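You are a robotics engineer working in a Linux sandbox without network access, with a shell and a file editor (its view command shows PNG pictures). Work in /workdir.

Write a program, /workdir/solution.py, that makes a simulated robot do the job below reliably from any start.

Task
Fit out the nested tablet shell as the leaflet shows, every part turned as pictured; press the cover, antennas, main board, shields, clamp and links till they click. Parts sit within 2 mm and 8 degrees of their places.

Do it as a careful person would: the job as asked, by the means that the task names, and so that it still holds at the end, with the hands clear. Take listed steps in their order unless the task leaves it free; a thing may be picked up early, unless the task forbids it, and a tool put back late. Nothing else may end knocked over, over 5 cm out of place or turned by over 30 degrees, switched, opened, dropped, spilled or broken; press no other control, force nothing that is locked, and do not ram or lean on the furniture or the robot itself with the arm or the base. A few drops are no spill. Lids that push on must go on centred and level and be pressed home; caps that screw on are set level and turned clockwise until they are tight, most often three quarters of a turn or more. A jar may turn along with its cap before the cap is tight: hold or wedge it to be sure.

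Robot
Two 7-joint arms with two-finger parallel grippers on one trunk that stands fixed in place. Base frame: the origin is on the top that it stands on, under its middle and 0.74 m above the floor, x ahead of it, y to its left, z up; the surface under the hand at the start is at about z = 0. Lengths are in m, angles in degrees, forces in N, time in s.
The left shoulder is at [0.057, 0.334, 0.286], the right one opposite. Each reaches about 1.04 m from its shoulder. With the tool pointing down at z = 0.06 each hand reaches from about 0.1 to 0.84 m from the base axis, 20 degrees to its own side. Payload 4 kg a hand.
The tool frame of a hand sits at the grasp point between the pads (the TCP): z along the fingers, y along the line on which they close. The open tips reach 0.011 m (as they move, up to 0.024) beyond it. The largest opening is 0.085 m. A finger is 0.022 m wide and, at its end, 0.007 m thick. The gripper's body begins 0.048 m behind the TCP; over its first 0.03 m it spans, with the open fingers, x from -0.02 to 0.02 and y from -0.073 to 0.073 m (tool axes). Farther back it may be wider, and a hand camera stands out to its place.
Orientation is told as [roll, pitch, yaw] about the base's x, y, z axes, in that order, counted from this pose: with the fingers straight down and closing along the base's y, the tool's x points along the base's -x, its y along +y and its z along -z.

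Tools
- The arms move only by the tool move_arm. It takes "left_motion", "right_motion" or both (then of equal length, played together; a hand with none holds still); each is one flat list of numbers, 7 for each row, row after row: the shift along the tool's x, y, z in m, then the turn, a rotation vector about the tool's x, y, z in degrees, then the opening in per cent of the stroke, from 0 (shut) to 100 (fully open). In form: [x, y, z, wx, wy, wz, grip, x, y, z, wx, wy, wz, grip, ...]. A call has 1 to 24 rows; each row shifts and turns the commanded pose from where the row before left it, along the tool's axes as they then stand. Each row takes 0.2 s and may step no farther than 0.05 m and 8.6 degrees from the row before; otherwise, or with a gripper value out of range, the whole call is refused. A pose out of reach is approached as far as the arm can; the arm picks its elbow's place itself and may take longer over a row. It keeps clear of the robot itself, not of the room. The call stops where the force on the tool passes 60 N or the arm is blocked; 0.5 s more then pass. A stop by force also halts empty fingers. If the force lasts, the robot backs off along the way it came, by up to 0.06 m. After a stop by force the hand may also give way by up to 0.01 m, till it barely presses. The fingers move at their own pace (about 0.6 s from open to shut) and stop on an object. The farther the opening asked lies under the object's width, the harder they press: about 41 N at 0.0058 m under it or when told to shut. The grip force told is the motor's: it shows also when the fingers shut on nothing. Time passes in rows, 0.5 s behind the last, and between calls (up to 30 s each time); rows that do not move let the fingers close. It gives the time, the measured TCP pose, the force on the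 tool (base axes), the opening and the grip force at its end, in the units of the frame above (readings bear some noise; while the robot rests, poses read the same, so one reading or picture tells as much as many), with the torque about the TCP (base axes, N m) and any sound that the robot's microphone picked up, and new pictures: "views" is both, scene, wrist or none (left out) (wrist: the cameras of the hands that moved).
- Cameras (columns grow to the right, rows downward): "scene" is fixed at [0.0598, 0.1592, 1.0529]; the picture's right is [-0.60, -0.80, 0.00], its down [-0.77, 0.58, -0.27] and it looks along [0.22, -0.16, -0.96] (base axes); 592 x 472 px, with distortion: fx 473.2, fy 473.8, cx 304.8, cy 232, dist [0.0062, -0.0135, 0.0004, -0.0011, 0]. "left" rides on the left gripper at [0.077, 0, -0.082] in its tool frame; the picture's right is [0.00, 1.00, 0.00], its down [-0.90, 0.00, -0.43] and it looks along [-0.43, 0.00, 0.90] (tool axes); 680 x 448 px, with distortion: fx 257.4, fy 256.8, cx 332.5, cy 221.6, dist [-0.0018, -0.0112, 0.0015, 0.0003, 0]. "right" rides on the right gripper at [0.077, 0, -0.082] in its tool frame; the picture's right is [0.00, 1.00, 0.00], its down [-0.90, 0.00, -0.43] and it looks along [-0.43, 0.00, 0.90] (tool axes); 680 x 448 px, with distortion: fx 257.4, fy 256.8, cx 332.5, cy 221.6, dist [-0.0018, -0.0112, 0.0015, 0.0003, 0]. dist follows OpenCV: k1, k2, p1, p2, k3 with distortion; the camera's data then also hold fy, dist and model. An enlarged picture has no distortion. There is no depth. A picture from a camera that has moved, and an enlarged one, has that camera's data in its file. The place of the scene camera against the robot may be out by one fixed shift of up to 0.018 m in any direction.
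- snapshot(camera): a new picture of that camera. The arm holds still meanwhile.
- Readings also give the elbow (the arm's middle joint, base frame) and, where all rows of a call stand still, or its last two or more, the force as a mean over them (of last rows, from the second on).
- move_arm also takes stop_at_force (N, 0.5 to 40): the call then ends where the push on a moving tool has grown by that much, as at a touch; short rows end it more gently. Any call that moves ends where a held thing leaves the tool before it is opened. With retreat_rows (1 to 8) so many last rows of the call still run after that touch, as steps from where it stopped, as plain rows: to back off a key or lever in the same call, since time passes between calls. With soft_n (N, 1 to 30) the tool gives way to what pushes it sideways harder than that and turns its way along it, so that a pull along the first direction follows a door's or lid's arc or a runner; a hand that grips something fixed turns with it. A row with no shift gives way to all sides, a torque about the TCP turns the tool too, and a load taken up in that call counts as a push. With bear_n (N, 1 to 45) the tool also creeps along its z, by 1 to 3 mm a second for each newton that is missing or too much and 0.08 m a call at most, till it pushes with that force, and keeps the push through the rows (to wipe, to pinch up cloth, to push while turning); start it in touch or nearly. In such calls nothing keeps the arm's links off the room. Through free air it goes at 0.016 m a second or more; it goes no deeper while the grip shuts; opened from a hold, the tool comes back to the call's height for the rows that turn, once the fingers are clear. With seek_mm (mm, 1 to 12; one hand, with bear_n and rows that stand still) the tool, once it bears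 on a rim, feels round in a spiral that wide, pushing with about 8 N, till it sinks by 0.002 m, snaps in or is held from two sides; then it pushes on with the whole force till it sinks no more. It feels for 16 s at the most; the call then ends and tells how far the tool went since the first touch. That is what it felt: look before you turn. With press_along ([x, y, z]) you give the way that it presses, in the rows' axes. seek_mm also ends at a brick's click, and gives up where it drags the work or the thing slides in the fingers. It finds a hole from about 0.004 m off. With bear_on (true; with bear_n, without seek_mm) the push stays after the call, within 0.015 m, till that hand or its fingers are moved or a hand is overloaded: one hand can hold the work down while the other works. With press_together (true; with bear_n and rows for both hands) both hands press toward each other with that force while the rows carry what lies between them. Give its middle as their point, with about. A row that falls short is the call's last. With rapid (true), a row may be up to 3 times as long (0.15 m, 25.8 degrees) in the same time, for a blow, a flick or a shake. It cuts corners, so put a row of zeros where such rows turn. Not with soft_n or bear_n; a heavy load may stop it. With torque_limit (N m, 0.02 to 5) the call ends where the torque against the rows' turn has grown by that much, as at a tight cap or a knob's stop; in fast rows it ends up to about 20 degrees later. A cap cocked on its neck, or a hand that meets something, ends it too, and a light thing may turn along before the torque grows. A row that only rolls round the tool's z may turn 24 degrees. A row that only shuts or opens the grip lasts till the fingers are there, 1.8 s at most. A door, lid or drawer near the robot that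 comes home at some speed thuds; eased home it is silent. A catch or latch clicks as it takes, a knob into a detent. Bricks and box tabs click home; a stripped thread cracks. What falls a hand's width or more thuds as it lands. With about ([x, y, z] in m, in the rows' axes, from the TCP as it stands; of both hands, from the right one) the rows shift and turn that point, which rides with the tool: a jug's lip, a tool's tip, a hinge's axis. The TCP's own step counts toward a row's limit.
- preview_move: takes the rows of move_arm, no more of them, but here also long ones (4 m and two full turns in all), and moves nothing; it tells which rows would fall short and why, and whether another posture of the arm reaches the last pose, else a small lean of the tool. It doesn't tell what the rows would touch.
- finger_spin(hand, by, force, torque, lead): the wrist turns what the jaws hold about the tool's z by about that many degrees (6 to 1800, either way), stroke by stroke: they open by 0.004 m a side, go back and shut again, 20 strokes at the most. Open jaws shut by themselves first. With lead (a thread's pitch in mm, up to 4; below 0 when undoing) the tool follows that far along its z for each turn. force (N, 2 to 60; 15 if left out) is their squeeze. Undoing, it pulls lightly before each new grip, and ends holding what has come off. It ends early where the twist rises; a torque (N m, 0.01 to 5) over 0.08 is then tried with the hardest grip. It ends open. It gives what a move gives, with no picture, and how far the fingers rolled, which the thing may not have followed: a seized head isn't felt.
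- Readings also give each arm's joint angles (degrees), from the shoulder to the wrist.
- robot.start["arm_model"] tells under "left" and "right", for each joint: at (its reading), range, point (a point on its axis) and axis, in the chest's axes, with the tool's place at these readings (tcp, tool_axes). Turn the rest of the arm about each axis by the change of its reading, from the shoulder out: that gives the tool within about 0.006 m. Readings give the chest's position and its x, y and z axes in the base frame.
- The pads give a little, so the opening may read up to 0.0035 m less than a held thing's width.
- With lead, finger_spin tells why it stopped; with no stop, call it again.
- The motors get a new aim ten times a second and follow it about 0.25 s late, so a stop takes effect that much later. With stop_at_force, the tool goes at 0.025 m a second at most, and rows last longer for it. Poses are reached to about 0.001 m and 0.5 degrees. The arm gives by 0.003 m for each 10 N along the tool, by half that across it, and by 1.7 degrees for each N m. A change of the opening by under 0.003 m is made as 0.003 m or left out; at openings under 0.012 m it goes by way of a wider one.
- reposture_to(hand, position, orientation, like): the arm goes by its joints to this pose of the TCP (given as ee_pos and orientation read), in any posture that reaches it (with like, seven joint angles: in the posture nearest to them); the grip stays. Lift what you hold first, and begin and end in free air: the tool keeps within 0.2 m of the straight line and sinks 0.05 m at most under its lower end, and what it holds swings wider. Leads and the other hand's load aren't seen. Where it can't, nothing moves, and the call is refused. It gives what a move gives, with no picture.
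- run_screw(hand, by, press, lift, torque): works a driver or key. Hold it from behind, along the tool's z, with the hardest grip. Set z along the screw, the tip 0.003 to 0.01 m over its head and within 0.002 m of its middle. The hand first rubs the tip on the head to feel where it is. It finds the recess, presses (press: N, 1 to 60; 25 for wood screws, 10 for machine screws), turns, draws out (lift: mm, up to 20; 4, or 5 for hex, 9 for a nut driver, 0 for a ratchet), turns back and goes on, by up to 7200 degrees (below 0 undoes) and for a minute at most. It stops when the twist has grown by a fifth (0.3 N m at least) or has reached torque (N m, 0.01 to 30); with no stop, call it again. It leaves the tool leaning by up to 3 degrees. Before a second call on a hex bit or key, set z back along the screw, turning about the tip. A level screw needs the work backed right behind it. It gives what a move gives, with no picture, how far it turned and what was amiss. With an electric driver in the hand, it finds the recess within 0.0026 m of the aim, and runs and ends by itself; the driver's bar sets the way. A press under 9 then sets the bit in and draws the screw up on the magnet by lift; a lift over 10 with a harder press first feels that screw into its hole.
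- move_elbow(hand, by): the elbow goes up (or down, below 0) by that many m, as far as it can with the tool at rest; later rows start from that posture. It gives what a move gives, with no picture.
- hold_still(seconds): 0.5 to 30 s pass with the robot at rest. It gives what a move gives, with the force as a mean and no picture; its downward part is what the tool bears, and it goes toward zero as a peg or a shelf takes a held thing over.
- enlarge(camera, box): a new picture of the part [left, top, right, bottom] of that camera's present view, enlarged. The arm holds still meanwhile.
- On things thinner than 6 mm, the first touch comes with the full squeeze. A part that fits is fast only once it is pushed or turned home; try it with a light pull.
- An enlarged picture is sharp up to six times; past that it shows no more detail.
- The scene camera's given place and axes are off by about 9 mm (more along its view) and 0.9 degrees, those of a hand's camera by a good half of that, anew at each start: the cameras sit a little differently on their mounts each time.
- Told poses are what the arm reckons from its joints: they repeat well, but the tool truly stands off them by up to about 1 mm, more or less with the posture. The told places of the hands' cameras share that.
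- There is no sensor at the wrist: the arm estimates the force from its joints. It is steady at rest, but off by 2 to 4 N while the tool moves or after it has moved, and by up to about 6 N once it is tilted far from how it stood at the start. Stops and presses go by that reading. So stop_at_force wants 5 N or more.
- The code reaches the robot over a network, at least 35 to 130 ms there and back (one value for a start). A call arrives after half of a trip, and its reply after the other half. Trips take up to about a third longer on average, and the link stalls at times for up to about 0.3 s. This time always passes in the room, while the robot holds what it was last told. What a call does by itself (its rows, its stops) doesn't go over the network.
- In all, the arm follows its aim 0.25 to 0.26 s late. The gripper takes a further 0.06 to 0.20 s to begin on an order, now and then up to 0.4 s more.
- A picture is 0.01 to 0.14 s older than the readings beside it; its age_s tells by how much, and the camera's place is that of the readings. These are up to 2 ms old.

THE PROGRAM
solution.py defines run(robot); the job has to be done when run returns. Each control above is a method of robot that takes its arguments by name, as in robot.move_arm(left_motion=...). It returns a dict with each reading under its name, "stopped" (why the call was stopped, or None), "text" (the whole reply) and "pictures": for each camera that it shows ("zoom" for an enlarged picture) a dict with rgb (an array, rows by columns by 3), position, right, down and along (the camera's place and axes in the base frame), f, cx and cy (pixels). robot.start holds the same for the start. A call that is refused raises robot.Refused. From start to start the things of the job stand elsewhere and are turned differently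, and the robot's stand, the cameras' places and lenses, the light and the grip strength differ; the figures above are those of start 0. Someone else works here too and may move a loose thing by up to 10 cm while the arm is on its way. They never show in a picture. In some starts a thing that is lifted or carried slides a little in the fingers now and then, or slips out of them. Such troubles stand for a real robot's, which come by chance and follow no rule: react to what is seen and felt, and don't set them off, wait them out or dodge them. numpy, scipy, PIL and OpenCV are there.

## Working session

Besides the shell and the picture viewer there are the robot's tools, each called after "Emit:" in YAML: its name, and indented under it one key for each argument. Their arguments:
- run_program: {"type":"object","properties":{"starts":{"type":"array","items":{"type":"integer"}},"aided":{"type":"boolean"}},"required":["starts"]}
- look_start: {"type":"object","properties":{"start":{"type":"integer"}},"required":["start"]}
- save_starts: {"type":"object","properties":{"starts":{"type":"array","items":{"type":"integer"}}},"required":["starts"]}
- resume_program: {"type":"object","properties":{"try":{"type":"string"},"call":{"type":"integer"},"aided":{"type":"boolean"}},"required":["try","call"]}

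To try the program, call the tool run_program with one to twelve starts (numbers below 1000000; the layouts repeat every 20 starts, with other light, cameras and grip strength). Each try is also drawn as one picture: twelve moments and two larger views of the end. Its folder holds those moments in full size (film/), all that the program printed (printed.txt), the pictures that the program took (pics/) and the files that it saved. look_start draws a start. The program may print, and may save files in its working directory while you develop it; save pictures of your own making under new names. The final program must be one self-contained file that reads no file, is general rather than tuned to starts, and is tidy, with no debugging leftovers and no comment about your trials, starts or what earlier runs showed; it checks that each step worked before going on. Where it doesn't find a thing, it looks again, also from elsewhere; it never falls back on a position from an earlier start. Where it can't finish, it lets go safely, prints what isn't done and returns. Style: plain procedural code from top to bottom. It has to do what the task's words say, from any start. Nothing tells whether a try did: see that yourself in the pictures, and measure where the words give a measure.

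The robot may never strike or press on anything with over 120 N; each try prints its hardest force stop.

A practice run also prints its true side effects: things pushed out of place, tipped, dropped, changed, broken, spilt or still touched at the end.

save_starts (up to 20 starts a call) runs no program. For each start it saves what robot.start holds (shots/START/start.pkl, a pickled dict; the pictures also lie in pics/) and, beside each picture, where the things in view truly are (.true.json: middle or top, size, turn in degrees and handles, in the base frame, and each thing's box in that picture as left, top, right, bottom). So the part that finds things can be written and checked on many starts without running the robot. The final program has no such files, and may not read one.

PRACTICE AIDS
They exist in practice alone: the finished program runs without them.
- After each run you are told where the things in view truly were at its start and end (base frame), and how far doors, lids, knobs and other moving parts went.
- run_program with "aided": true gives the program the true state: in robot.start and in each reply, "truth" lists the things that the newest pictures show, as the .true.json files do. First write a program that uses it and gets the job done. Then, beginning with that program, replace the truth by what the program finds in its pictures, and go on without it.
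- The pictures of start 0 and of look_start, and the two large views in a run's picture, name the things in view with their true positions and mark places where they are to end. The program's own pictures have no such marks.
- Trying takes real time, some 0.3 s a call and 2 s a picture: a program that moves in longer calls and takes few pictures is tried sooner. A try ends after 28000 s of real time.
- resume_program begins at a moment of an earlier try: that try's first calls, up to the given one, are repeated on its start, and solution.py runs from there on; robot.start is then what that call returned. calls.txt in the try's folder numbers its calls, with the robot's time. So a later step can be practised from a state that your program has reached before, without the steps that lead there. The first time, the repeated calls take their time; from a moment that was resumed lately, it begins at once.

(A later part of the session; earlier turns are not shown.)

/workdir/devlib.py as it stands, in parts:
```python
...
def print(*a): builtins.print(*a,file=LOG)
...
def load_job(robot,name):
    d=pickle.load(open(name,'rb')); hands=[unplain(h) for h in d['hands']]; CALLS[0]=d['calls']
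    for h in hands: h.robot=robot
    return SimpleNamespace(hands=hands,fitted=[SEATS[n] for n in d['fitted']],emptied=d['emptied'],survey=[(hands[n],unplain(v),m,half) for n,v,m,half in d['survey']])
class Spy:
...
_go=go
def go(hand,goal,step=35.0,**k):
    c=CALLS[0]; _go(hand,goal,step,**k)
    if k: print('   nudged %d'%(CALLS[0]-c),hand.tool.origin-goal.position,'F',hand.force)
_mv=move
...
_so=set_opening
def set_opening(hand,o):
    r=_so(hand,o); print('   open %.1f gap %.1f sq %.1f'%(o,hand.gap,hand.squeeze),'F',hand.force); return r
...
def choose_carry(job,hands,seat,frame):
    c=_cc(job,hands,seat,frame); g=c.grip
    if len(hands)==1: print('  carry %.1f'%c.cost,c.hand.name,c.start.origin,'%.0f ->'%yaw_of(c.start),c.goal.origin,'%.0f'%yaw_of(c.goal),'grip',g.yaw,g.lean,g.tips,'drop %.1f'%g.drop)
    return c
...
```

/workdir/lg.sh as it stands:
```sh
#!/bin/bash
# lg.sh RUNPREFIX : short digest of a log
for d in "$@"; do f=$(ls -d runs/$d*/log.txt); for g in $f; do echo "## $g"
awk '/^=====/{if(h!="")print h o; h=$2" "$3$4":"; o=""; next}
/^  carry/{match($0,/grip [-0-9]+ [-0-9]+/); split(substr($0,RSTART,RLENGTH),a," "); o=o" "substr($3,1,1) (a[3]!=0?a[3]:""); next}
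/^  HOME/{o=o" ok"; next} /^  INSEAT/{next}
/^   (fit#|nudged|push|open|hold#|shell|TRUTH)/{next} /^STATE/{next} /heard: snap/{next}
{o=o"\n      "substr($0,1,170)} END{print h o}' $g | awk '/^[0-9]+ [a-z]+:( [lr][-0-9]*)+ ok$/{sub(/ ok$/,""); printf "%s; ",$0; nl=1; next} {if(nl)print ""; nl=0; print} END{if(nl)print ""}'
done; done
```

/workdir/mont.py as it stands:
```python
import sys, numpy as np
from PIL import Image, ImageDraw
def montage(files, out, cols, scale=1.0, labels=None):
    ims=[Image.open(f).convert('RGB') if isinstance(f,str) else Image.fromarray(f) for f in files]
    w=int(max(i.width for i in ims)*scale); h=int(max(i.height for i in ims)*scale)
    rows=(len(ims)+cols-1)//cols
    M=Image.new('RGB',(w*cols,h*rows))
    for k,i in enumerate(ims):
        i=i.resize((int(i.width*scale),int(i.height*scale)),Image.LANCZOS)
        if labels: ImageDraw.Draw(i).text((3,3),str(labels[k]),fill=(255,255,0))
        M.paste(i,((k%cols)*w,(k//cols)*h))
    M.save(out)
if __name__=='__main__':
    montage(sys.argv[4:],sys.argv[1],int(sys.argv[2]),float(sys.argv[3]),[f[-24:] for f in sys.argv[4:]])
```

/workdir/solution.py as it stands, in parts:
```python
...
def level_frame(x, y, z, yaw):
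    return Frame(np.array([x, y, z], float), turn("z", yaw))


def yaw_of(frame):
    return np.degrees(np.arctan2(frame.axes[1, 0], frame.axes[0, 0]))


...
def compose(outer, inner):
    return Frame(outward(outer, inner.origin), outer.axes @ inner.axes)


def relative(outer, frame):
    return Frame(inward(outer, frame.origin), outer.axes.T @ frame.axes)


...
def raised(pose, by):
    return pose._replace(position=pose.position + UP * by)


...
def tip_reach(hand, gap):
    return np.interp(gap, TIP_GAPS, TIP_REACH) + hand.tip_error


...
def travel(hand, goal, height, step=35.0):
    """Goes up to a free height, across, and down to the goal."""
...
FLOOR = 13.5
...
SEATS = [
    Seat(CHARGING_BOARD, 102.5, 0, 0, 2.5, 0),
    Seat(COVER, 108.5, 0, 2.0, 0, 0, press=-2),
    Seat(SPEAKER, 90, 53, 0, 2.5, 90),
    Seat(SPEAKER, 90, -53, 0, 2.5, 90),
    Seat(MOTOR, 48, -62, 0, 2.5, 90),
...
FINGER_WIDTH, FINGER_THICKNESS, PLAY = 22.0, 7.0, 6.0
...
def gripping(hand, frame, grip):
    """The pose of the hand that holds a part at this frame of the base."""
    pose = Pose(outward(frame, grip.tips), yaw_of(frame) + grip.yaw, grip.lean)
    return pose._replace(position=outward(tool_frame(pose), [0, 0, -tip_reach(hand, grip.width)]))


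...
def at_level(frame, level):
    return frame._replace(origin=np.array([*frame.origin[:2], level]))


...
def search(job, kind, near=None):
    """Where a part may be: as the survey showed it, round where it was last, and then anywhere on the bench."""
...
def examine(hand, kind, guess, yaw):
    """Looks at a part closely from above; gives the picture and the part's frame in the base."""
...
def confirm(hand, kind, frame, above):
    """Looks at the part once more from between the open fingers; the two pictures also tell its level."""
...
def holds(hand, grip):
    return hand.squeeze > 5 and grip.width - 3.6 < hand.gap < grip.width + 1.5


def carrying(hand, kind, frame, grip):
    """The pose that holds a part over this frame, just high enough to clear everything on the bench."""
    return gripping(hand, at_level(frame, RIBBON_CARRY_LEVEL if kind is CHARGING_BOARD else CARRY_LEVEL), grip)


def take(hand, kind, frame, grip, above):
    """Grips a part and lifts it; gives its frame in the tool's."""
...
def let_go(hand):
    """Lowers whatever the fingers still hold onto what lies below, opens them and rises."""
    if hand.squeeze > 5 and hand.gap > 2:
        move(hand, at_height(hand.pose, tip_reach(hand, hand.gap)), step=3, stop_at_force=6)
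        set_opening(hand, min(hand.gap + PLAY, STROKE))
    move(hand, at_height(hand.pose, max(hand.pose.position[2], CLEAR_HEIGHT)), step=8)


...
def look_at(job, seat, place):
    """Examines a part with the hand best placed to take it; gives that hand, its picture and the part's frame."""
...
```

```bash
cd /workdir && for s in 2 8; do echo "#### $s"; cut -c1-220 runs/024_start$s/log.txt | grep -v -E "^   (push|shell|nudged)" | tail -n 75; done; ls runs/024_start8 runs/024_start8/film
```

```text
#### 2
   fit#38 sup 0.51 col 0.24 d [-0.79  1.76] -2.6 z 5.0
   fit#39 sup 1.00 col 0.16 d [ 0.37 -0.26] -1.7 z 13.0
   fit#40 sup 0.48 col 0.19 d [0.18 0.23] -3.0 z 5.0
   fit#41 sup 0.56 col 0.58 d [0.82 0.02] -2.2 z 0.0
   fit#42 sup 0.92 col 0.18 d [0.08 0.42] -1.5 z 15.5
  carry 0.8 left [-280.42    2.48   -0.5 ] -7 -> [-62.  59.   0.] 0 grip 270 0 [-0.  -0.5  2.2] drop 0.6
   fit#43 sup 0.87 col 0.29 d [-0.77 -0.2 ] 0.0 z 13.0
   open 21.0 gap 26.1 sq 17.9 F [ 0.6 -0.4  2.1]
   hold#44 [0.   0.25] sup0 0.62 sup 0.71 gap 26.1
   open 32.0 gap 32.1 sq 0.0 F [ 1.1 -1.7 -0.3]
   fit#45 sup 0.98 col 0.10 d [-1.47 -0.78] -0.4 z 13.5
  INSEAT [-0.31 -0.44] -0.3
   ## 532 move_arm ['heard: snap']
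  HOME
   TRUTH antenna [-61.91  58.12] -90.0 tilt 0 [0.014, 0.019] {}
STATE j10.pkl after call 533 real 830s
===== 10 antenna
   fit#46 sup 1.00 col 0.09 d [0.71 0.84] -0.6 z 13.0
  carry 1.2 left [-342.54   11.3    -0.5 ] 78 -> [-62. -59.   0.] 0 grip 270 0 [0.  0.5 2.2] drop 0.6
   fit#47 sup 0.87 col 0.07 d [-0.71 -0.43] 0.1 z 13.0
   open 21.0 gap 26.1 sq 18.8 F [ 0.6 -0.3 -2.2]
   hold#48 [0. 0.] sup0 0.79 sup 0.79 gap 26.1
   open 32.0 gap 32.1 sq 0.0 F [ 0.6 -0.1  0.5]
   fit#49 sup 0.99 col 0.08 d [-0.57  0.11] -0.3 z 13.5
  INSEAT [-0.18  0.14] -0.2
   ## 572 move_arm ['heard: snap']
  HOME
   TRUTH antenna [-61.91  58.12] -90.0 tilt 0 [0.014, 0.019] {}
STATE j11.pkl after call 573 real 906s
===== 11 main board
   fit#50 sup 0.79 col 0.15 d [1.01 0.59] -2.5 z 13.0
  carry 2.6 left [-269.93   89.2    -0.5 ] -8 -> [-73.    0.    1.5] 0 grip 270 10 [ 0.    5.5  -0.14] drop 1.0
   fit#51 sup 0.83 col 0.22 d [-0.41 -0.57] -0.0 z 13.0
   open 45.0 gap 50.1 sq 18.7 F [ 0.8 -0.4 -0.7]
   hold#52 [-0.   -0.13] sup0 0.75 sup 0.77 gap 50.1
   open 56.0 gap 56.4 sq 0.0 F [ 2.3 -1.2 -0.1]
   fit#53 sup 0.55 col 0.12 d [-0.87 -0.79] 0.5 z 15.0
   fit#54 sup 0.55 col 0.18 d [-0.49 -2.13] 0.2 z 13.0
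   fit#55 sup 0.44 col 0.25 d [-1.46 -0.77] 0.1 z 5.0
   fit#56 sup 0.47 col 0.25 d [-1.12 -2.5 ] 0.2 z -0.0
   fit#57 sup 0.57 col 0.12 d [-0.36 -1.29] 0.1 z 15.5
  INSEAT [-0.  0.] 0.4
   ## 615 move_arm ['heard: snap']
  HOME
   TRUTH main board [-72.58  -0.94] -90.0 tilt 0 [0.015, 0.02] {}
STATE j12.pkl after call 616 real 993s
===== 12 large shield
   fit#58 sup 0.99 col 0.08 d [0.53 0.57] 1.6 z 11.0
  carry 6.1 left [-339.92  131.5    -2.5 ] 80 -> [19. 31.  0.] 0 grip 270 0 [0.  0.  0.2] drop 0.1
   fit#59 sup 1.00 col 0.11 d [-0.41 -0.11] -0.1 z 11.0
   open 23.0 gap 27.9 sq 17.8 F [-0.3  0.6 -0.3]
   ## 630 move_arm ['stopped in row 17 (left hand): the held thing left the tool; the commanded pose is now the measured one']
the left hand did not get through (stopped in row 17 (left hand): the held thing left the tool; the commanded pose is now the measured one); trying again
no hand can take the large shield from there; looking elsewhere
no hand can take the large shield from there; looking elsewhere
   fit#60 sup 0.53 col 0.09 d [3.61 0.63] -0.5 z 15.5
   fit#61 sup 0.52 col 0.09 d [-0.56 -1.28] -0.4 z 11.0
   fit#62 sup 0.53 col 0.09 d [ 0.44 -0.57] -0.2 z 5.0
   fit#63 sup 0.54 col 0.09 d [ 0.35 -0.91] -0.3 z 0.0
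   fit#64 sup 0.43 col 0.10 d [-2.07  1.32] 0.3 z 15.5
the large shield is not there; looking elsewhere
no hand can take the large shield from there; looking elsewhere
   fit#65 sup 0.74 col 0.09 d [-1.41 -3.01] 0.3 z 15.5
  carry 9.0 right [104.94   7.33   2.  ] -89 -> [19. 31.  0.] 0 grip 270 0 [ -0.  -14.5   0.9] drop 0.0
   fit#66 sup 0.73 col 0.15 d [0.15 1.07] 0.7 z 15.5
the right hand did not get through (something holds it back); trying again
no hand can take the large shield from there; looking elsewhere
   fit#67 sup 0.71 col 0.09 d [ 0.74 -2.28] 1.8 z 15.5
  carry 9.0 right [104.3    6.75   2.  ] -88 -> [19. 31.  0.] 0 grip 90 0 [ -0.  -14.5   0.9] drop 0.0
   fit#68 sup 0.68 col 0.15 d [ 0.58 -1.18] -1.6 z 15.5
   open 23.0 gap 24.0 sq 2.2 F [3.5 1.4 6.4]
the fingers did not close on the large shield; trying again
   TRUTH large shield [-91.91  57.96] -64.0 tilt 6 [0.019, 0.025] {}
Stopped: the large shield could not be fitted. Not done: large shield, small shield, ribbon clamp, battery cell, battery cell, battery link, battery link
END real 1267s
#### 8
STATE j00.pkl after call 72 real 78s
===== 0 charging board
   ## 73 preview_move ['right hand would fall short: row 2, 3, 4, 5, 6, 7 (row 2: joint 1 at its end (1 is at the shoulder); short by 0.077 m and 35.0 degrees; another posture of the arm reaches the last pose)']
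   CANNOT right ([ 297. -530.  330.] yaw -0 lean 0 d 473 az -40) J [-154.3, -5.1, -105.5, 100.5, -5.0, 78.1, -130.3] -> ([ 308. -583.   63.] yaw 120 lean -30 d 511 az -49) ([ 308. -583.   33.] yaw 120 lean -30 d 509 az -
no hand can take the charging board from there; looking elsewhere
   ## 78 preview_move ['right hand would fall short: row 1, 2, 3, 4, 5, 6, 7 (row 1: joint 1 at its end (1 is at the shoulder); short by 0.024 m and 19.0 degrees; another posture of the arm reaches the last pose)']
   CANNOT right ([ 348. -580.  218.] yaw -0 lean 0 d 455 az -40) J [-175.4, -30.0, -108.8, 104.3, -30.7, 68.2, -103.8] -> ([ 308. -582.   63.] yaw 120 lean -30 d 511 az -49) ([ 308. -582.   33.] yaw 120 lean -30 d 509 az
no hand can take the charging board from there; looking elsewhere
   fit#0 sup 0.33 col 0.15 d [ 2.71 -1.42] 3.0 z 15.5
   fit#1 sup 0.17 col 0.25 d [-0.56  1.21] -2.2 z 13.0
   fit#2 sup 0.19 col 0.25 d [-0.73  2.22] 1.6 z 5.0
   fit#3 sup 0.29 col 0.15 d [-1.53  1.46] -3.0 z 0.0
   fit#4 sup 0.36 col 0.15 d [-1.39 -2.27] -2.9 z 15.5
the charging board is not there; looking elsewhere
no hand can take the charging board from there; looking elsewhere
   fit#5 sup 1.00 col 0.06 d [-0.43  0.42] 1.1 z 13.0
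  carry 8.3 right [359.45  39.63  -0.5 ] 31 -> [102.5   0.    0. ] 0 grip 180 -30 [-7.5   0.    1.77] drop 4.4
   fit#6 sup 0.76 col 0.13 d [-0.73  0.22] -0.1 z 13.0
   open 39.0 gap 44.0 sq 22.1 F [ 0.1  0.7 -0.4]
   ## 120 move_arm ['stopped in row 8 (right hand): the held thing left the tool; the commanded pose is now the measured one']
the right hand did not get through (stopped in row 8 (right hand): the held thing left the tool; the commanded pose is now the measured one); trying again
no hand can take the charging board from there; looking elsewhere
no hand can take the charging board from there; looking elsewhere
no hand can take the charging board from there; looking elsewhere
   TRUTH kitted charging board [261.9   20.57] 109.0 tilt 10 [0.0, 0.011] {}
Stopped: the charging board could not be fitted. Not done: charging board, port cover, speaker, speaker, motor, headphone jack, volume keys, front camera, rear camera, antenna, antenna, main board, large shield, small sh
END real 248s
runs/024_start8:
calls.txt
film
film.png
fit000.jpg
fit001.jpg
fit002.jpg
fit003.jpg
fit004.jpg
fit005.jpg
fit006.jpg
fits.pkl
j00.pkl
log.txt
pics
printed.txt
solution.py

runs/024_start8/film:
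00_0s.png
01_13s.png
02_29s.png
03_41s.png
04_52s.png
05_68s.png
06_83s.png
07_106s.png
08_127s.png
09_143s.png
10_200s.png
11_230s.png
```

```bash
cd /workdir && sed -n 108,124p runs/024_start8/calls.txt | cut -c1-300; echo; sed -n 622,632p runs/024_start2/calls.txt | cut -c1-300; ls runs/024_start8/pics | tail -20; cat runs/024_start8/printed.txt | head
```

```text
108 186.7 s enlarge
109 188.5 s move_arm
110 189.3 s move_arm
111 190.2 s move_arm
112 191.0 s move_arm
113 191.8 s move_arm
114 192.7 s move_arm
115 193.5 s move_arm
116 194.5 s move_arm
117 195.4 s move_arm
118 196.6 s move_arm
119 200.1 s move_arm
120 202.1 s move_arm
121 202.9 s move_arm
122 203.1 s preview_move
123 206.8 s move_arm
124 208.0 s hold_still

622 842.4 s preview_move
623 844.4 s move_arm
624 845.2 s move_arm
625 846.3 s hold_still
626 846.4 s enlarge
627 848.1 s move_arm
628 849.2 s move_arm
629 850.6 s move_arm
630 854.4 s move_arm
631 855.2 s move_arm
632 855.5 s preview_move
079_zoom.json
079_zoom.png
088_zoom.json
088_zoom.png
094_zoom.json
094_zoom.png
101_zoom.json
101_zoom.png
109_zoom.json
109_zoom.png
115_zoom.json
115_zoom.png
119_zoom.json
119_zoom.png
125_zoom.json
125_zoom.png
130_zoom.json
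130_zoom.png
149_zoom.json
149_zoom.png
```

View /workdir/runs/024_start8/film/11_230s.png

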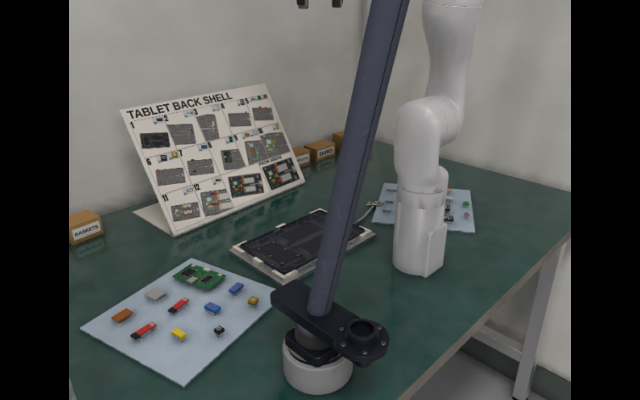

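```bash
cd /workdir && cut -c1-200 runs/024_start2/log.txt | grep -v -E "^   (push|shell|nudged)" | sed -n '/===== 9/,/fit#39/p'; echo; cut -c1-200 runs/024_start4/log.txt | grep -v -E "^   (push|shell|CANNOT)|preview" | head -50; ./lg.sh 024_start2 | grep -v -E "CANNOT|preview" | head -30
```

```text
===== 9 antenna
   fit#36 sup 0.98 col 0.10 d [-0.93 -0.07] -1.6 z 13.0
  carry 0.8 left [-280.7     2.95   -0.5 ] -7 -> [-62.  59.   0.] 0 grip 270 0 [-0.  -0.5  2.2] drop 0.6
   fit#37 sup 0.86 col 0.29 d [-0.34 -0.74] 0.1 z 13.0
   open 21.0 gap 21.3 sq 0.1 F [ 0.4 -1.   6.6]
the fingers did not close on the antenna; trying again
   fit#38 sup 0.51 col 0.24 d [-0.79  1.76] -2.6 z 5.0
   fit#39 sup 1.00 col 0.16 d [ 0.37 -0.26] -1.7 z 13.0

STATE j00.pkl after call 70 real 76s
===== 0 charging board
   fit#0 sup 1.00 col 0.09 d [-0.1  1. ] -0.7 z 13.0
no hand can take the charging board from there; looking elsewhere
   fit#1 sup 0.99 col 0.11 d [ 1.58 -0.12] -0.7 z 13.0
  carry 5.3 left [414.03 150.56  -0.5 ] -1 -> [102.5   0.    0. ] 0 grip 180 5 [ 1.   -0.   -0.57] drop 4.4
   fit#2 sup 0.84 col 0.12 d [0.04 0.  ] -0.2 z 13.0
   nudged 1 [-0.04 -0.05 -0.26] F [ 1.5  0.2 -0.6]
   ## 105 move_arm ['stopped in row 1 (left hand): the held thing left the tool; the commanded pose is now the measured one']
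   open 39.0 gap 38.9 sq 0.5 F [ 0.5 -0.8 -1.3]
the fingers did not close on the charging board; trying again
no hand can take the charging board from there; looking elsewhere
   fit#3 sup 0.27 col 0.31 d [-5.54 -1.79] 1.6 z 13.0
   fit#4 sup 0.30 col 0.31 d [0.31 0.75] 0.7 z 13.0
   fit#5 sup 0.29 col 0.32 d [0.36 0.23] 0.9 z 5.0
   fit#6 sup 0.31 col 0.32 d [-0.09 -0.28] -2.4 z -0.0
   fit#7 sup 0.19 col 0.29 d [-0.73 -1.19] 1.2 z 15.5
the charging board is not there; looking elsewhere
   fit#8 sup 0.11 col 0.31 d [-5.58 -3.81] -11.6 z 13.0
   fit#9 sup 0.21 col 0.28 d [-0.55  0.6 ] -0.3 z 13.0
   fit#10 sup 0.21 col 0.28 d [0.38 0.95] -3.6 z 5.0
   fit#11 sup 0.22 col 0.29 d [ 0.71 -1.03] -4.3 z 0.0
   fit#12 sup 0.18 col 0.28 d [ 0.05 -0.24] -1.8 z 15.5
the charging board is not there; looking elsewhere
   fit#13 sup 1.00 col 0.08 d [-0.55  1.47] 0.5 z 13.0
no hand can take the charging board from there; looking elsewhere
no hand can take the charging board from there; looking elsewhere
   fit#14 sup 0.29 col 0.36 d [-4.21 -4.5 ] 11.7 z 13.0
   fit#15 sup 0.27 col 0.31 d [-0.6   0.73] 1.4 z 13.0
   fit#16 sup 0.28 col 0.31 d [ 0.09 -0.03] 0.8 z 5.0
   fit#17 sup 0.15 col 0.32 d [ 0.28 -0.25] 2.8 z 0.0
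   fit#18 sup 0.10 col 0.32 d [ 0.8 -2.5] 1.6 z 15.5
the charging board is not there; looking elsewhere
   TRUTH kitted charging board [415.09 141.44] 84.0 tilt 0 [0.013, 0.016] {}
Stopped: the charging board could not be fitted. Not done: charging board, port cover, speaker, speaker, motor, headphone jack, volume keys, front camera, rear camera, antenna, antenna, main board, la
END real 299s
## runs/024_start2/log.txt
0 chargingboard: r
      no hand can take the charging board from there; looking elsewhere ok
1 portcover: l; 2 speaker: l5; 3 speaker: l; 
4 motor:
5 headphonejack: l; 6 volumekeys: l15; 7 frontcamera: l; 8 rearcamera: r; 
9 antenna: l
      the fingers did not close on the antenna; trying again l ok
10 antenna: l; 11 mainboard: l10; 
12 largeshield: l
         ## 630 move_arm ['stopped in row 17 (left hand): the held thing left the tool; the commanded pose is now the measured one']
      the left hand did not get through (stopped in row 17 (left hand): the held thing left the tool; the commanded pose is now the measured one); trying again
      no hand can take the large shield from there; looking elsewhere
      no hand can take the large shield from there; looking elsewhere
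      the large shield is not there; looking elsewhere
      no hand can take the large shield from there; looking elsewhere r
      the right hand did not get through (something holds it back); trying again
      no hand can take the large shield from there; looking elsewhere r
      the fingers did not close on the large shield; trying again
      Stopped: the large shield could not be fitted. Not done: large shield, small shield, ribbon clamp, battery cell, battery cell, battery link, battery link
      END real 1267s
```

```bash
cd /workdir && cut -c1-200 runs/024_start2/log.txt | sed -n '/===== 9/,/fit#39/p'; cut -c1-200 runs/024_start2/log.txt | sed -n '/===== 4/,/===== 5/p'; python3 mont.py v/t.png 3 0.6 runs/024_start2/fit036.jpg runs/024_start2/fit037.jpg runs/024_start2/fit039.jpg runs/024_start4/fit001.jpg runs/024_start4/fit002.jpg runs/024_start8/fit006.jpg
```

```text
===== 9 antenna
   fit#36 sup 0.98 col 0.10 d [-0.93 -0.07] -1.6 z 13.0
  carry 0.8 left [-280.7     2.95   -0.5 ] -7 -> [-62.  59.   0.] 0 grip 270 0 [-0.  -0.5  2.2] drop 0.6
   fit#37 sup 0.86 col 0.29 d [-0.34 -0.74] 0.1 z 13.0
   nudged 1 [-0.2  -0.18  0.13] F [1.4 0.2 2.4]
   open 21.0 gap 21.3 sq 0.1 F [ 0.4 -1.   6.6]
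the fingers did not close on the antenna; trying again
   fit#38 sup 0.51 col 0.24 d [-0.79  1.76] -2.6 z 5.0
   fit#39 sup 1.00 col 0.16 d [ 0.37 -0.26] -1.7 z 13.0
===== 4 motor
   ## 262 preview_move ['left hand would fall short: row 2 (row 2: the arm would meet the other arm; short by 0.004 m and 0.0 degrees; no clear posture reaches the last pose from here; it does with th
   CANNOT left ([267. -59.  65.] yaw 180 lean 0 d 455 az -62) J [46.7, 38.8, -22.5, 105.9, 22.4, 39.4, -82.0] -> ([ 130. -265.   71.] yaw 180 lean 0 d 612 az -83) .. ([ 130. -265.   71.] yaw 180 lean 
   ## 263 preview_move ["left hand would fall short: row 2 (row 2: the arm would meet the robot's body; short by 0.032 m and 5.0 degrees; no clear posture reaches the last pose from here; it does with
   CANNOT left ([267. -59.  65.] yaw 180 lean 0 d 455 az -62) J [46.7, 38.8, -22.5, 105.9, 22.4, 39.4, -82.0] -> ([ 147. -307.   71.] yaw 225 lean 0 d 655 az -82) .. ([ 147. -307.   71.] yaw 225 lean 
   fit#16 sup 0.97 col 0.13 d [ 1.04 -1.56] 0.0 z 13.0
  carry 0.8 left [ 297.86 -128.37   -0.5 ] 0 -> [ 48. -62.   0.] 0 grip 270 0 [0.  3.5 2.2] drop 0.6
   fit#17 sup 0.96 col 0.14 d [-0.44  0.5 ] -0.0 z 13.0
   nudged 2 [ 0.23 -0.17 -0.3 ] F [ 0.8 -0.6  0.2]
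   open 7.0 gap 12.0 sq 18.7 F [ 0.7 -0.4  0.2]
   hold#18 [0. 0.] sup0 0.75 sup 0.75 gap 12.0
   shell 5 [0.21 0.24 0.41] -0.16
   nudged 7 [0.16 0.27 0.3 ] F [-1.1 -1.6 -0.2]
   push [-0.14 -0.23  2.2 ] F [-1.2  2.7  5.7]
   open 18.0 gap 17.7 sq 0.1 F [ 0.6 -1.6 -0.7]
   fit#19 sup 1.00 col 0.13 d [1.54 0.47] -0.0 z 13.5
   shell 4 [1.46 0.38 0.34] -0.04
  INSEAT [0.03 0.08] 0.0
   nudged 1 [ 0.13 -0.25 -0.4 ] F [0.4 0.7 0.8]
   push [0.33 0.05 2.5 ] F [0.5 0.1 5.7]
  HOME
   TRUTH vibration motor [ 48.76 -62.27] -68.0 tilt 0 [0.014, 0.019] {}
STATE j05.pkl after call 307 real 427s
===== 5 headphone jack
```

View /workdir/v/t.png

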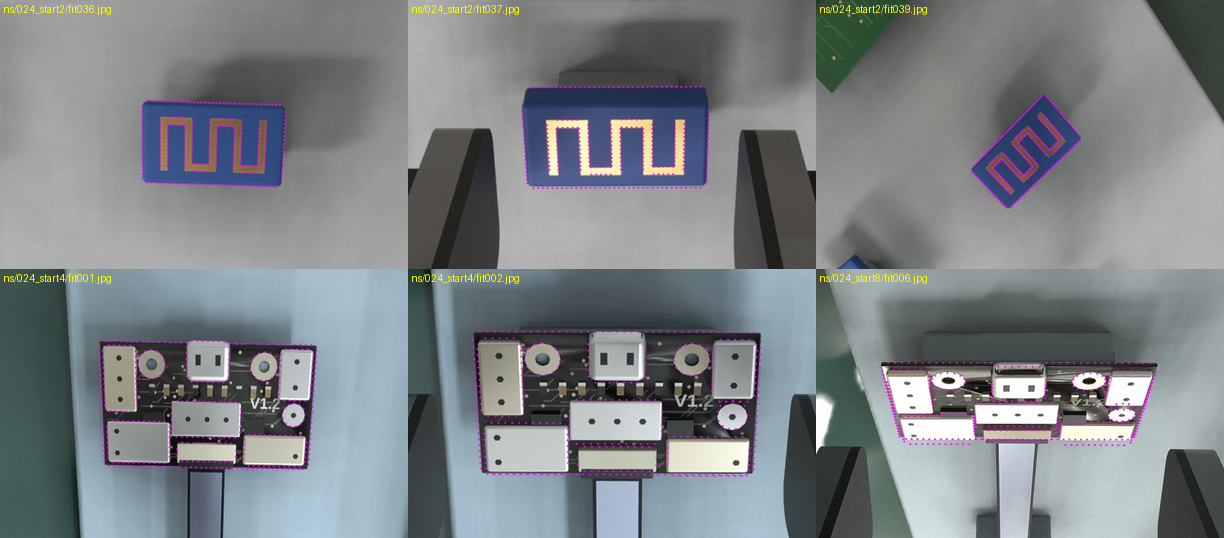

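```bash
cd /workdir && grep -h STATE runs/02[0-3]_start15/log.txt | head -30; ls runs/020_start15/*.pkl; grep -E "carry|open" runs/020_start15/log.txt | head -20
```

```text
STATE j00.pkl after call 68 real 59s
STATE j01.pkl after call 116 real 123s
STATE j02.pkl after call 163 real 186s
STATE j03.pkl after call 202 real 240s
STATE j04.pkl after call 241 real 297s
STATE j05.pkl after call 282 real 346s
STATE j06.pkl after call 333 real 420s
STATE j07.pkl after call 381 real 504s
STATE j08.pkl after call 422 real 562s
STATE j09.pkl after call 465 real 617s
STATE j10.pkl after call 506 real 683s
STATE j11.pkl after call 553 real 759s
STATE j12.pkl after call 597 real 839s
STATE j13.pkl after call 649 real 951s
STATE j14.pkl after call 690 real 1028s
STATE j14.pkl after call 690 real 2s
STATE j14.pkl after call 690 real 2s
STATE j15.pkl after call 733 real 80s
STATE j16.pkl after call 779 real 153s
STATE j17.pkl after call 825 real 234s
STATE j18.pkl after call 869 real 302s
STATE j19.pkl after call 908 real 364s
runs/020_start15/fits.pkl
runs/020_start15/j00.pkl
runs/020_start15/j01.pkl
runs/020_start15/j02.pkl
runs/020_start15/j03.pkl
runs/020_start15/j04.pkl
runs/020_start15/j05.pkl
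runs/020_start15/j06.pkl
runs/020_start15/j07.pkl
runs/020_start15/j08.pkl
runs/020_start15/j09.pkl
runs/020_start15/j10.pkl
runs/020_start15/j11.pkl
runs/020_start15/j12.pkl
runs/020_start15/j13.pkl
runs/020_start15/j14.pkl
  carry 3.4 right [409.59  78.3   -0.5 ] -11 -> [102.5   0.    0. ] 0 grip 0 0 [ 0.  0. -1.] drop 3.8
   open 39.0 gap 44.0 sq 19.7 F [-0.6  0.4 -1. ]
   open 50.0 gap 50.0 sq 0.1 F [-0.1 -0.1 -1.3]
  carry 1.1 left [340.92 -50.87  -0.5 ] -15 -> [108.5   0.    2. ] 0 grip 0 0 [-5.   0.   1.2] drop 0.0
   open 25.0 gap 30.0 sq 20.3 F [0.4 0.2 0.5]
   open 36.0 gap 36.0 sq 0.1 F [0.6 0.9 0.2]
  carry 1.4 left [285.07 -35.55  -0.5 ] 80 -> [90. 53.  0.] 0 grip 90 0 [0.  0.  2.4] drop 0.6
   open 15.0 gap 20.0 sq 20.0 F [-0.2  0.8  0.5]
   open 26.0 gap 26.0 sq 0.1 F [0.7 0.7 0.8]
  carry 0.8 left [225.85 -25.58  -0.5 ] -9 -> [ 90. -53.   0.] 0 grip 90 0 [0.  0.  2.4] drop 0.6
   open 15.0 gap 20.0 sq 20.0 F [0.  0.3 0.5]
   open 26.0 gap 26.0 sq 0.0 F [-0.4  0.8  0.1]
  carry 0.8 left [246.09 -76.62  -0.5 ] -0 -> [ 48. -62.   0.] 0 grip 270 0 [0.  3.5 2.2] drop 0.6
   open 7.0 gap 11.6 sq 18.7 F [0.1 0.3 0.5]
   open 18.0 gap 17.6 sq 0.1 F [-0.5  0.3  0.3]
  carry 1.0 left [308.55 -90.3   -0.5 ] -100 -> [48. 63.  0.] 0 grip 270 0 [-0.  -4.5  2.8] drop 0.0
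   open 9.0 gap 14.0 sq 23.5 F [0.2 0.3 0. ]
   open 20.0 gap 20.0 sq 0.1 F [0.3 0.6 0.6]
  carry 3.0 left [394.82 -59.89  -0.5 ] 74 -> [-16.  63.   0.] 0 grip 90 10 [-0.   -8.7   3.65] drop 0.0
   open 19.0 gap 23.9 sq 19.6 F [1.1 0.1 0.7]
```

```bash
cd /workdir && mkdir -p exp && cat > exp/bite.py <<'E'
def touch_z(hand,pose):
    hand.opening=0.0
    travel(hand,raised(pose,8),60.)
    _mv(hand,raised(pose,-5),step=1.2)
    z=hand.tool.origin[2]-tip_reach(hand,0); f=hand.force[2]
    _mv(hand,raised(pose,20),step=6)
    return z,f
def run(robot):
    robot=Spy(robot)
    job=load_job(robot,'/workdir/runs/020_start15/j00.pkl')
    for n,tips in ((9,(3.5,3.0,2.6,2.2,1.8)),(0,(1.5,0.7,0.0,-0.5,-1)),(12,(1.5,1.0,0.5,0.1)),(11,(1.5,0.2,-0.5,-1.0,-1.5)),(15,(2.5,2,1.5,1.0))):
        seat=SEATS[n]; kind=seat.kind
        try:
            place=next(search(job,kind))
            hand,above,frame=look_at(job,seat,place)
            carry=choose_carry(job,[hand],seat,relative(hand.shell,frame))
            frame=compose(hand.shell,carry.start)
            grip=carry.grip._replace(lean=0,tips=np.zeros(3))
            p=gripping(hand,frame,grip._replace(width=0,tips=np.array([0,0,kind.size[2]])))
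            z,f=touch_z(hand,p); print(kind.name,'top over foot %.2f F %.1f'%(z-frame.origin[2],f))
            for t in tips:
                for method in 'AB':
                    g=grip._replace(tips=np.array([0,0,t]))
                    hand.opening=g.width+PLAY
                    pose=gripping(hand,frame,g)
                    _go(hand,raised(pose,10),step=6)
                    _go(hand,pose,step=3,across=0.5,upward=0.25)
                    z0=hand.tool.origin[2]-pose.position[2]; f0=hand.force[2]
                    if method=='A': r=_so(hand,g.width-5)
                    else:
                        _so(hand,g.width+1.2); r=_so(hand,g.width-2)
                    print('  tips %.1f (%+.2f) %s gap-w %.1f sq %.1f dF %.1f dz %.2f'%(t,z0,method,hand.gap-g.width,hand.squeeze,hand.force[2]-f0,hand.tool.origin[2]-pose.position[2]-z0))
                    _so(hand,g.width+PLAY)
            _go(hand,raised(pose,50))
        except Trouble as e: print('TROUBLE',e); let_go(hand)
E
cat src/*.py devlib.py exp/bite.py > solution.py
```

```text
(no output)
```

Emit:
resume_program:
  try: "020_start15"
  call: 68

```text
start 15: the program crashed; ended at 82 s after 0 calls; force stops 0; side effects: none; picture: runs/025_start15/film.png
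truly, at the start (base frame, m): kitted charging board middle [0.401, -0.379, 0.015], turned 78.0 degrees; vibration motor middle [0.243, -0.216, 0.016], turned -102.0 degrees; headphone jack middle [0.229, -0.278, 0.016], turned 170.0 degrees; volume key block middle [0.259, -0.364, 0.016], turned -16.0 degrees; rear camera middle [0.273, 0.252, 0.016], turned -60.0 degrees; front camera middle [0.239, 0.329, 0.016], turned -74.0 degrees; battery cell middle [0.355, -0.235, 0.015], turned -100.0 degrees; speaker box middle [0.294, -0.196, 0.016], turned -99.0 degrees; battery cell middle [0.328, -0.356, 0.015], turned -104.0 degrees; speaker box middle [0.284, -0.255, 0.016], turned -10.0 degrees; port cover middle [0.268, -0.311, 0.015], turned -105.0 degrees; ribbon clamp middle [0.267, 0.383, 0.016], turned -70.0 degrees; main board middle [0.402, 0.299, 0.015], turned -64.0 degrees; large shield middle [0.398, 0.381, 0.012], turned 24.0 degrees; small shield middle [0.371, 0.443, 0.012], turned -69.0 degrees; antenna middle [0.324, 0.26, 0.016], turned -63.0 degrees
truly, at the end (base frame, m): kitted charging board middle [0.401, -0.379, 0.015], turned 78.0 degrees; vibration motor middle [0.243, -0.216, 0.016], turned -102.0 degrees; headphone jack middle [0.229, -0.278, 0.016], turned 170.0 degrees; volume key block middle [0.259, -0.364, 0.016], turned -16.0 degrees; rear camera middle [0.273, 0.252, 0.016], turned -60.0 degrees; front camera middle [0.239, 0.329, 0.016], turned -74.0 degrees; battery cell middle [0.355, -0.235, 0.015], turned -100.0 degrees; speaker box middle [0.294, -0.196, 0.016], turned -99.0 degrees; battery cell middle [0.328, -0.356, 0.015], turned -104.0 degrees; speaker box middle [0.284, -0.255, 0.016], turned -10.0 degrees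; port cover middle [0.268, -0.311, 0.015], turned -105.0 degrees; ribbon clamp middle [0.267, 0.383, 0.016], turned -70.0 degrees; main board middle [0.402, 0.299, 0.015], turned -64.0 degrees; large shield middle [0.398, 0.381, 0.012], turned 24.0 degrees; small shield middle [0.371, 0.443, 0.012], turned -69.0 degrees; antenna middle [0.324, 0.26, 0.016], turned -63.0 degrees
Traceback (most recent call last):
  File "solution.py", line 1371, in run
    place=next(search(job,kind))
  File "solution.py", line 950, in search
    job.emptied.append(near)
    ^^^^^^^^^^^^^^^^^^
AttributeError: 'dict' object has no attribute 'append'
```

```bash
cd /workdir && sed -i "s/emptied=d\['emptied'\],survey/emptied=list(d['emptied']),survey/" devlib.py && cat src/*.py devlib.py exp/bite.py > solution.py
```

```text
(no output)
```

Emit:
resume_program:
  try: "020_start15"
  call: 68

```text
start 15: the program ran to its end; ended at 491 s after 345 calls; force stops 0; side effects: none; picture: runs/026_start15/film.png
truly, at the start (base frame, m): kitted charging board middle [0.401, -0.379, 0.015], turned 78.0 degrees; vibration motor middle [0.243, -0.216, 0.016], turned -102.0 degrees; headphone jack middle [0.229, -0.278, 0.016], turned 170.0 degrees; volume key block middle [0.259, -0.364, 0.016], turned -16.0 degrees; rear camera middle [0.273, 0.252, 0.016], turned -60.0 degrees; front camera middle [0.239, 0.329, 0.016], turned -74.0 degrees; battery cell middle [0.355, -0.235, 0.015], turned -100.0 degrees; speaker box middle [0.294, -0.196, 0.016], turned -99.0 degrees; battery cell middle [0.328, -0.356, 0.015], turned -104.0 degrees; speaker box middle [0.284, -0.255, 0.016], turned -10.0 degrees; port cover middle [0.268, -0.311, 0.015], turned -105.0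 degrees; ribbon clamp middle [0.267, 0.383, 0.016], turned -70.0 degrees; main board middle [0.402, 0.299, 0.015], turned -64.0 degrees; large shield middle [0.398, 0.381, 0.012], turned 24.0 degrees; small shield middle [0.371, 0.443, 0.012], turned -69.0 degrees; antenna middle [0.324, 0.26, 0.016], turned -63.0 degrees
truly, at the end (base frame, m): kitted charging board middle [0.415, -0.384, 0.015], turned 99.0 degrees; vibration motor middle [0.243, -0.216, 0.016], turned -102.0 degrees; headphone jack middle [0.229, -0.278, 0.016], turned 170.0 degrees; volume key block middle [0.259, -0.364, 0.016], turned -16.0 degrees; rear camera middle [0.273, 0.252, 0.016], turned -60.0 degrees; front camera middle [0.239, 0.329, 0.016], turned -74.0 degrees; battery cell middle [0.355, -0.235, 0.015], turned -100.0 degrees; speaker box middle [0.294, -0.196, 0.016], turned -99.0 degrees; battery cell middle [0.309, -0.352, 0.014], turned -104.0 degrees; speaker box middle [0.284, -0.255, 0.016], turned -10.0 degrees; port cover middle [0.268, -0.311, 0.015], turned -105.0 degrees; ribbon clamp middle [0.267, 0.383, 0.016], turned -70.0 degrees; main board middle [0.401, 0.298, 0.015], turned -64.0 degrees; large shield middle [0.395, 0.388, 0.013], turned 24.0 degrees; small shield middle [0.371, 0.443, 0.012], turned -69.0 degrees; antenna middle [0.323, 0.26, 0.016], turned -63.0 degrees
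```

```bash
cd /workdir && grep -v -E "fit#|carry|CANNOT|preview" runs/026_start15/log.txt | cut -c1-150
```

```text
antenna top over foot 5.10 F 15.4
  tips 3.5 (-0.12) A gap-w 0.0 sq 20.3 dF -0.1 dz 0.00
  tips 3.5 (-0.02) B gap-w 0.0 sq 16.8 dF 0.5 dz 0.10
  tips 3.0 (+0.18) A gap-w 0.0 sq 19.8 dF -0.4 dz -0.20
  tips 3.0 (+0.08) B gap-w 0.0 sq 18.8 dF -0.1 dz 0.00
  tips 2.6 (-0.22) A gap-w 0.0 sq 19.9 dF 0.2 dz 0.10
  tips 2.6 (+0.18) B gap-w 0.0 sq 17.9 dF 0.3 dz 0.00
  tips 2.2 (-0.12) A gap-w 0.0 sq 19.8 dF -0.1 dz 0.20
  tips 2.2 (+0.18) B gap-w 0.0 sq 18.6 dF 0.4 dz -0.20
  tips 1.8 (+0.18) A gap-w 0.0 sq 20.0 dF 0.1 dz 0.00
  tips 1.8 (-0.02) B gap-w 0.0 sq 18.2 dF 0.3 dz 0.00
charging board top over foot 2.40 F 10.3
  tips 1.5 (+0.19) A gap-w -4.4 sq 0.3 dF 0.5 dz 0.60
  tips 1.5 (-0.01) B gap-w -2.4 sq 0.4 dF 0.4 dz 0.30
  tips 0.7 (-0.21) A gap-w -5.2 sq 0.2 dF -0.1 dz 0.00
  tips 0.7 (-0.21) B gap-w -2.4 sq 0.1 dF 0.8 dz 0.00
  tips 0.0 (-0.21) A gap-w -5.2 sq 0.7 dF 0.0 dz 0.20
  tips 0.0 (-0.01) B gap-w -2.0 sq 0.1 dF 0.0 dz -0.10
  tips -0.5 (-0.11) A gap-w -4.8 sq 1.0 dF 1.9 dz -0.10
  tips -0.5 (-0.01) B gap-w -2.0 sq 0.0 dF -0.1 dz 0.00
  tips -1.0 (-0.21) A gap-w -4.8 sq 0.2 dF -0.1 dz 1.00
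  tips -1.0 (+0.19) B gap-w -1.6 sq 0.0 dF -1.3 dz 0.00
large shield top over foot 2.90 F 13.4
  tips 1.5 (-0.22) A gap-w -4.9 sq 0.5 dF 3.7 dz 1.80
  tips 1.5 (+0.08) B gap-w -2.1 sq 0.1 dF -0.1 dz -0.30
  tips 1.0 (-0.22) A gap-w -4.9 sq 0.0 dF 0.2 dz 0.20
  tips 1.0 (-0.22) B gap-w -2.1 sq 0.1 dF 0.5 dz 0.10
  tips 0.5 (-0.02) A gap-w -4.9 sq 0.3 dF 2.9 dz 1.40
  tips 0.5 (+0.18) B gap-w -1.6 sq 0.1 dF 1.0 dz 0.20
  tips 0.1 (+0.18) A gap-w -4.9 sq 0.1 dF 2.4 dz 1.20
  tips 0.1 (-0.02) B gap-w -1.6 sq 1.7 dF 0.8 dz 0.50
main board top over foot 1.60 F 8.8
  tips 1.5 (-0.19) A gap-w 0.0 sq 19.7 dF 0.1 dz 0.00
  tips 1.5 (+0.11) B gap-w 0.0 sq 18.2 dF 0.4 dz 0.00
  tips 0.2 (+0.11) A gap-w 0.0 sq 19.7 dF 0.1 dz -0.10
  tips 0.2 (-0.19) B gap-w 0.0 sq 17.7 dF 0.3 dz 0.00
  tips -0.5 (-0.19) A gap-w 0.0 sq 20.7 dF 0.3 dz -0.10
  tips -0.5 (+0.01) B gap-w 0.0 sq 18.8 dF 0.2 dz 0.10
  tips -1.0 (-0.19) A gap-w 0.0 sq 20.2 dF 0.0 dz 0.20
  tips -1.0 (-0.09) B gap-w 0.0 sq 18.6 dF 0.0 dz 0.10
  tips -1.5 (+0.21) A gap-w 0.0 sq 19.9 dF 0.2 dz 0.10
  tips -1.5 (+0.11) B gap-w 0.0 sq 19.0 dF 0.0 dz -0.10
battery cell top over foot 3.80 F 15.4
  tips 2.5 (-0.11) A gap-w -4.4 sq 0.2 dF 6.4 dz 2.20
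  tips 2.5 (+0.09) B gap-w -1.2 sq 1.3 dF 2.6 dz 1.00
  tips 2.0 (+0.19) A gap-w -5.2 sq 0.4 dF 0.7 dz 0.00
  tips 2.0 (+0.19) B gap-w -2.0 sq 0.9 dF 0.6 dz 0.10
  tips 1.5 (+0.19) A gap-w -4.8 sq 0.4 dF 0.6 dz 0.30
  tips 1.5 (+0.19) B gap-w -1.6 sq 0.1 dF 0.0 dz 0.10
  tips 1.0 (+0.19) A gap-w -4.4 sq 1.3 dF 1.6 dz 0.30
  tips 1.0 (-0.21) B gap-w -2.0 sq 0.3 dF 2.7 dz 0.50
```

```bash
cd /workdir
cat > exp/flat.py <<'E'
def run(robot):
    robot=Spy(robot)
    job=load_job(robot,'/workdir/runs/020_start15/j00.pkl')
    seat=SEATS[0]; kind=seat.kind
    place=next(search(job,kind))
    hand,above,frame=look_at(job,seat,place)
    carry=choose_carry(job,[hand],seat,relative(hand.shell,frame))
    grip=carry.grip
    held=take(hand,kind,compose(hand.shell,carry.start),grip,above)
    goal=compose(hand.shell,level_frame(90,125,-FLOOR+1.5,0))
    go(hand,carrying(hand,kind,goal,grip),step=18)
    go(hand,gripping(hand,goal,grip),step=6)
    set_opening(hand,50); go(hand,raised(hand.pose,60))
    frame=at_level(goal,0)
    for method,press_ in (('B',1.0),('A',1.0),('C',1.0),('B',3.0),('A',3.0),('C',3.0),('B',0.3),('C',0.3)):
        hand.opening=50
        above,frame=examine(hand,kind,frame,yaw_of(frame))
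        g=grip._replace(tips=np.zeros(3))
        pose=gripping(hand,frame,g)
        travel(hand,raised(pose,10),60.)
        _go(hand,raised(pose,2.5),step=3,across=0.5,upward=0.5); f0=hand.force[2]
        _mv(hand,raised(pose,-press_-0.6),step=1.2)
        z0=hand.tool.origin[2]; f1=hand.force[2]
        if method=='A': _so(hand,g.width-5)
        elif method=='B': _so(hand,g.width+1.2); _so(hand,g.width-2)
        else: _so(hand,g.width+2.2); _so(hand,g.width-1)
        print(method,press_,'contact z %.2f F %.1f | gap-w %.1f sq %.1f dF %.1f dz %.2f'%(z0-pose.position[2],f1-f0,hand.gap-g.width,hand.squeeze,hand.force[2]-f1,hand.tool.origin[2]-z0))
        if holds(hand,g):
            r=_mv(hand,raised(pose,70),step=6); print('   lifted',r['stopped'],hand.gap,hand.squeeze)
            _mv(hand,raised(pose,0.5),step=6)
        else: _mv(hand,raised(pose,5),step=6)
        _so(hand,50); _go(hand,raised(pose,50))
E
cat src/*.py devlib.py exp/flat.py > solution.py
```

```text
(no output)
```

Emit:
resume_program:
  try: "020_start15"
  call: 68

```text
start 15: the program ran to its end; ended at 235 s after 131 calls; force stops 0; side effects: none; picture: runs/027_start15/film.png
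truly, at the start (base frame, m): kitted charging board middle [0.401, -0.379, 0.015], turned 78.0 degrees; vibration motor middle [0.243, -0.216, 0.016], turned -102.0 degrees; headphone jack middle [0.229, -0.278, 0.016], turned 170.0 degrees; volume key block middle [0.259, -0.364, 0.016], turned -16.0 degrees; rear camera middle [0.273, 0.252, 0.016], turned -60.0 degrees; front camera middle [0.239, 0.329, 0.016], turned -74.0 degrees; battery cell middle [0.355, -0.235, 0.015], turned -100.0 degrees; speaker box middle [0.294, -0.196, 0.016], turned -99.0 degrees; battery cell middle [0.328, -0.356, 0.015], turned -104.0 degrees; speaker box middle [0.284, -0.255, 0.016], turned -10.0 degrees; port cover middle [0.268, -0.311, 0.015], turned -105.0 degrees; ribbon clamp middle [0.267, 0.383, 0.016], turned -70.0 degrees; main board middle [0.402, 0.299, 0.015], turned -64.0 degrees; large shield middle [0.398, 0.381, 0.012], turned 24.0 degrees; small shield middle [0.371, 0.443, 0.012], turned -69.0 degrees; antenna middle [0.324, 0.26, 0.016], turned -63.0 degrees
truly, at the end (base frame, m): kitted charging board middle [0.448, -0.059, 0.002], turned 93.0 degrees; vibration motor middle [0.243, -0.216, 0.016], turned -102.0 degrees; headphone jack middle [0.229, -0.278, 0.016], turned 170.0 degrees; volume key block middle [0.259, -0.364, 0.016], turned -16.0 degrees; rear camera middle [0.273, 0.252, 0.016], turned -60.0 degrees; front camera middle [0.239, 0.329, 0.016], turned -74.0 degrees; battery cell middle [0.355, -0.235, 0.015], turned -100.0 degrees; speaker box middle [0.294, -0.196, 0.016], turned -99.0 degrees; battery cell middle [0.328, -0.356, 0.015], turned -104.0 degrees; speaker box middle [0.284, -0.255, 0.016], turned -10.0 degrees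; port cover middle [0.268, -0.311, 0.015], turned -105.0 degrees; ribbon clamp middle [0.267, 0.383, 0.016], turned -70.0 degrees; main board middle [0.402, 0.299, 0.015], turned -64.0 degrees; large shield middle [0.398, 0.381, 0.012], turned 24.0 degrees; small shield middle [0.371, 0.443, 0.012], turned -69.0 degrees; antenna middle [0.324, 0.26, 0.016], turned -63.0 degrees
```

```bash
cd /workdir && grep -v -E "carry|CANNOT|preview" runs/027_start15/log.txt | cut -c1-150
```

```text
   fit#0 sup 1.00 col 0.10 d [0.21 0.33] 1.0 z 13.0
   fit#1 sup 0.84 col 0.11 d [-0.27  0.45] -0.1 z 13.0
   nudged 2 [-0.21 -0.19 -0.21] F [ 0.3  0.2 -0.6]
   open 39.0 gap 44.0 sq 19.6 F [ 0.8  1.  -0.5]
   open 50.0 gap 50.0 sq 0.0 F [ 0.6 -0.1 -0.1]
   fit#2 sup 0.98 col 0.09 d [0.01 0.62] 0.8 z -0.0
B 1.0 contact z -0.81 F 1.3 | gap-w -3.5 sq 1.5 dF 6.1 dz 2.80
   fit#3 sup 0.98 col 0.09 d [-0.16 -0.29] 0.3 z -0.0
A 1.0 contact z 2.69 F 7.3 | gap-w -4.8 sq 1.1 dF 0.5 dz -0.40
   fit#4 sup 0.98 col 0.09 d [0.13 0.3 ] -0.1 z -0.0
C 1.0 contact z -0.91 F 2.9 | gap-w -0.7 sq 0.4 dF 1.7 dz 1.60
   fit#5 sup 0.94 col 0.09 d [ 0.11 -0.01] 0.1 z -0.0
B 3.0 contact z -1.01 F 5.0 | gap-w -4.4 sq 2.9 dF 5.4 dz 3.40
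   fit#6 sup 0.98 col 0.09 d [-0.44  0.45] 0.9 z -0.0
A 3.0 contact z -1.01 F 3.1 | gap-w -8.4 sq 3.5 dF 8.7 dz 3.80
   ## 154 move_arm ['stopped in row 2 (right hand): the held thing left the tool; the commanded pose is now the measured one']
   fit#7 sup 0.97 col 0.09 d [-0.02  0.6 ] 0.1 z -0.0
C 3.0 contact z -1.11 F 5.5 | gap-w -3.3 sq 2.3 dF 5.9 dz 3.10
   ## 169 move_arm ['stopped in row 2 (right hand): the held thing left the tool; the commanded pose is now the measured one']
   fit#8 sup 0.98 col 0.09 d [-0.29  1.18] 0.5 z -0.0
B 0.3 contact z -0.41 F 1.0 | gap-w -2.8 sq 3.0 dF 7.1 dz 2.60
   fit#9 sup 0.98 col 0.09 d [-0.11 -0.75] 0.4 z -0.0
C 0.3 contact z -0.11 F 0.2 | gap-w -0.7 sq 0.7 dF 1.9 dz 0.60
```

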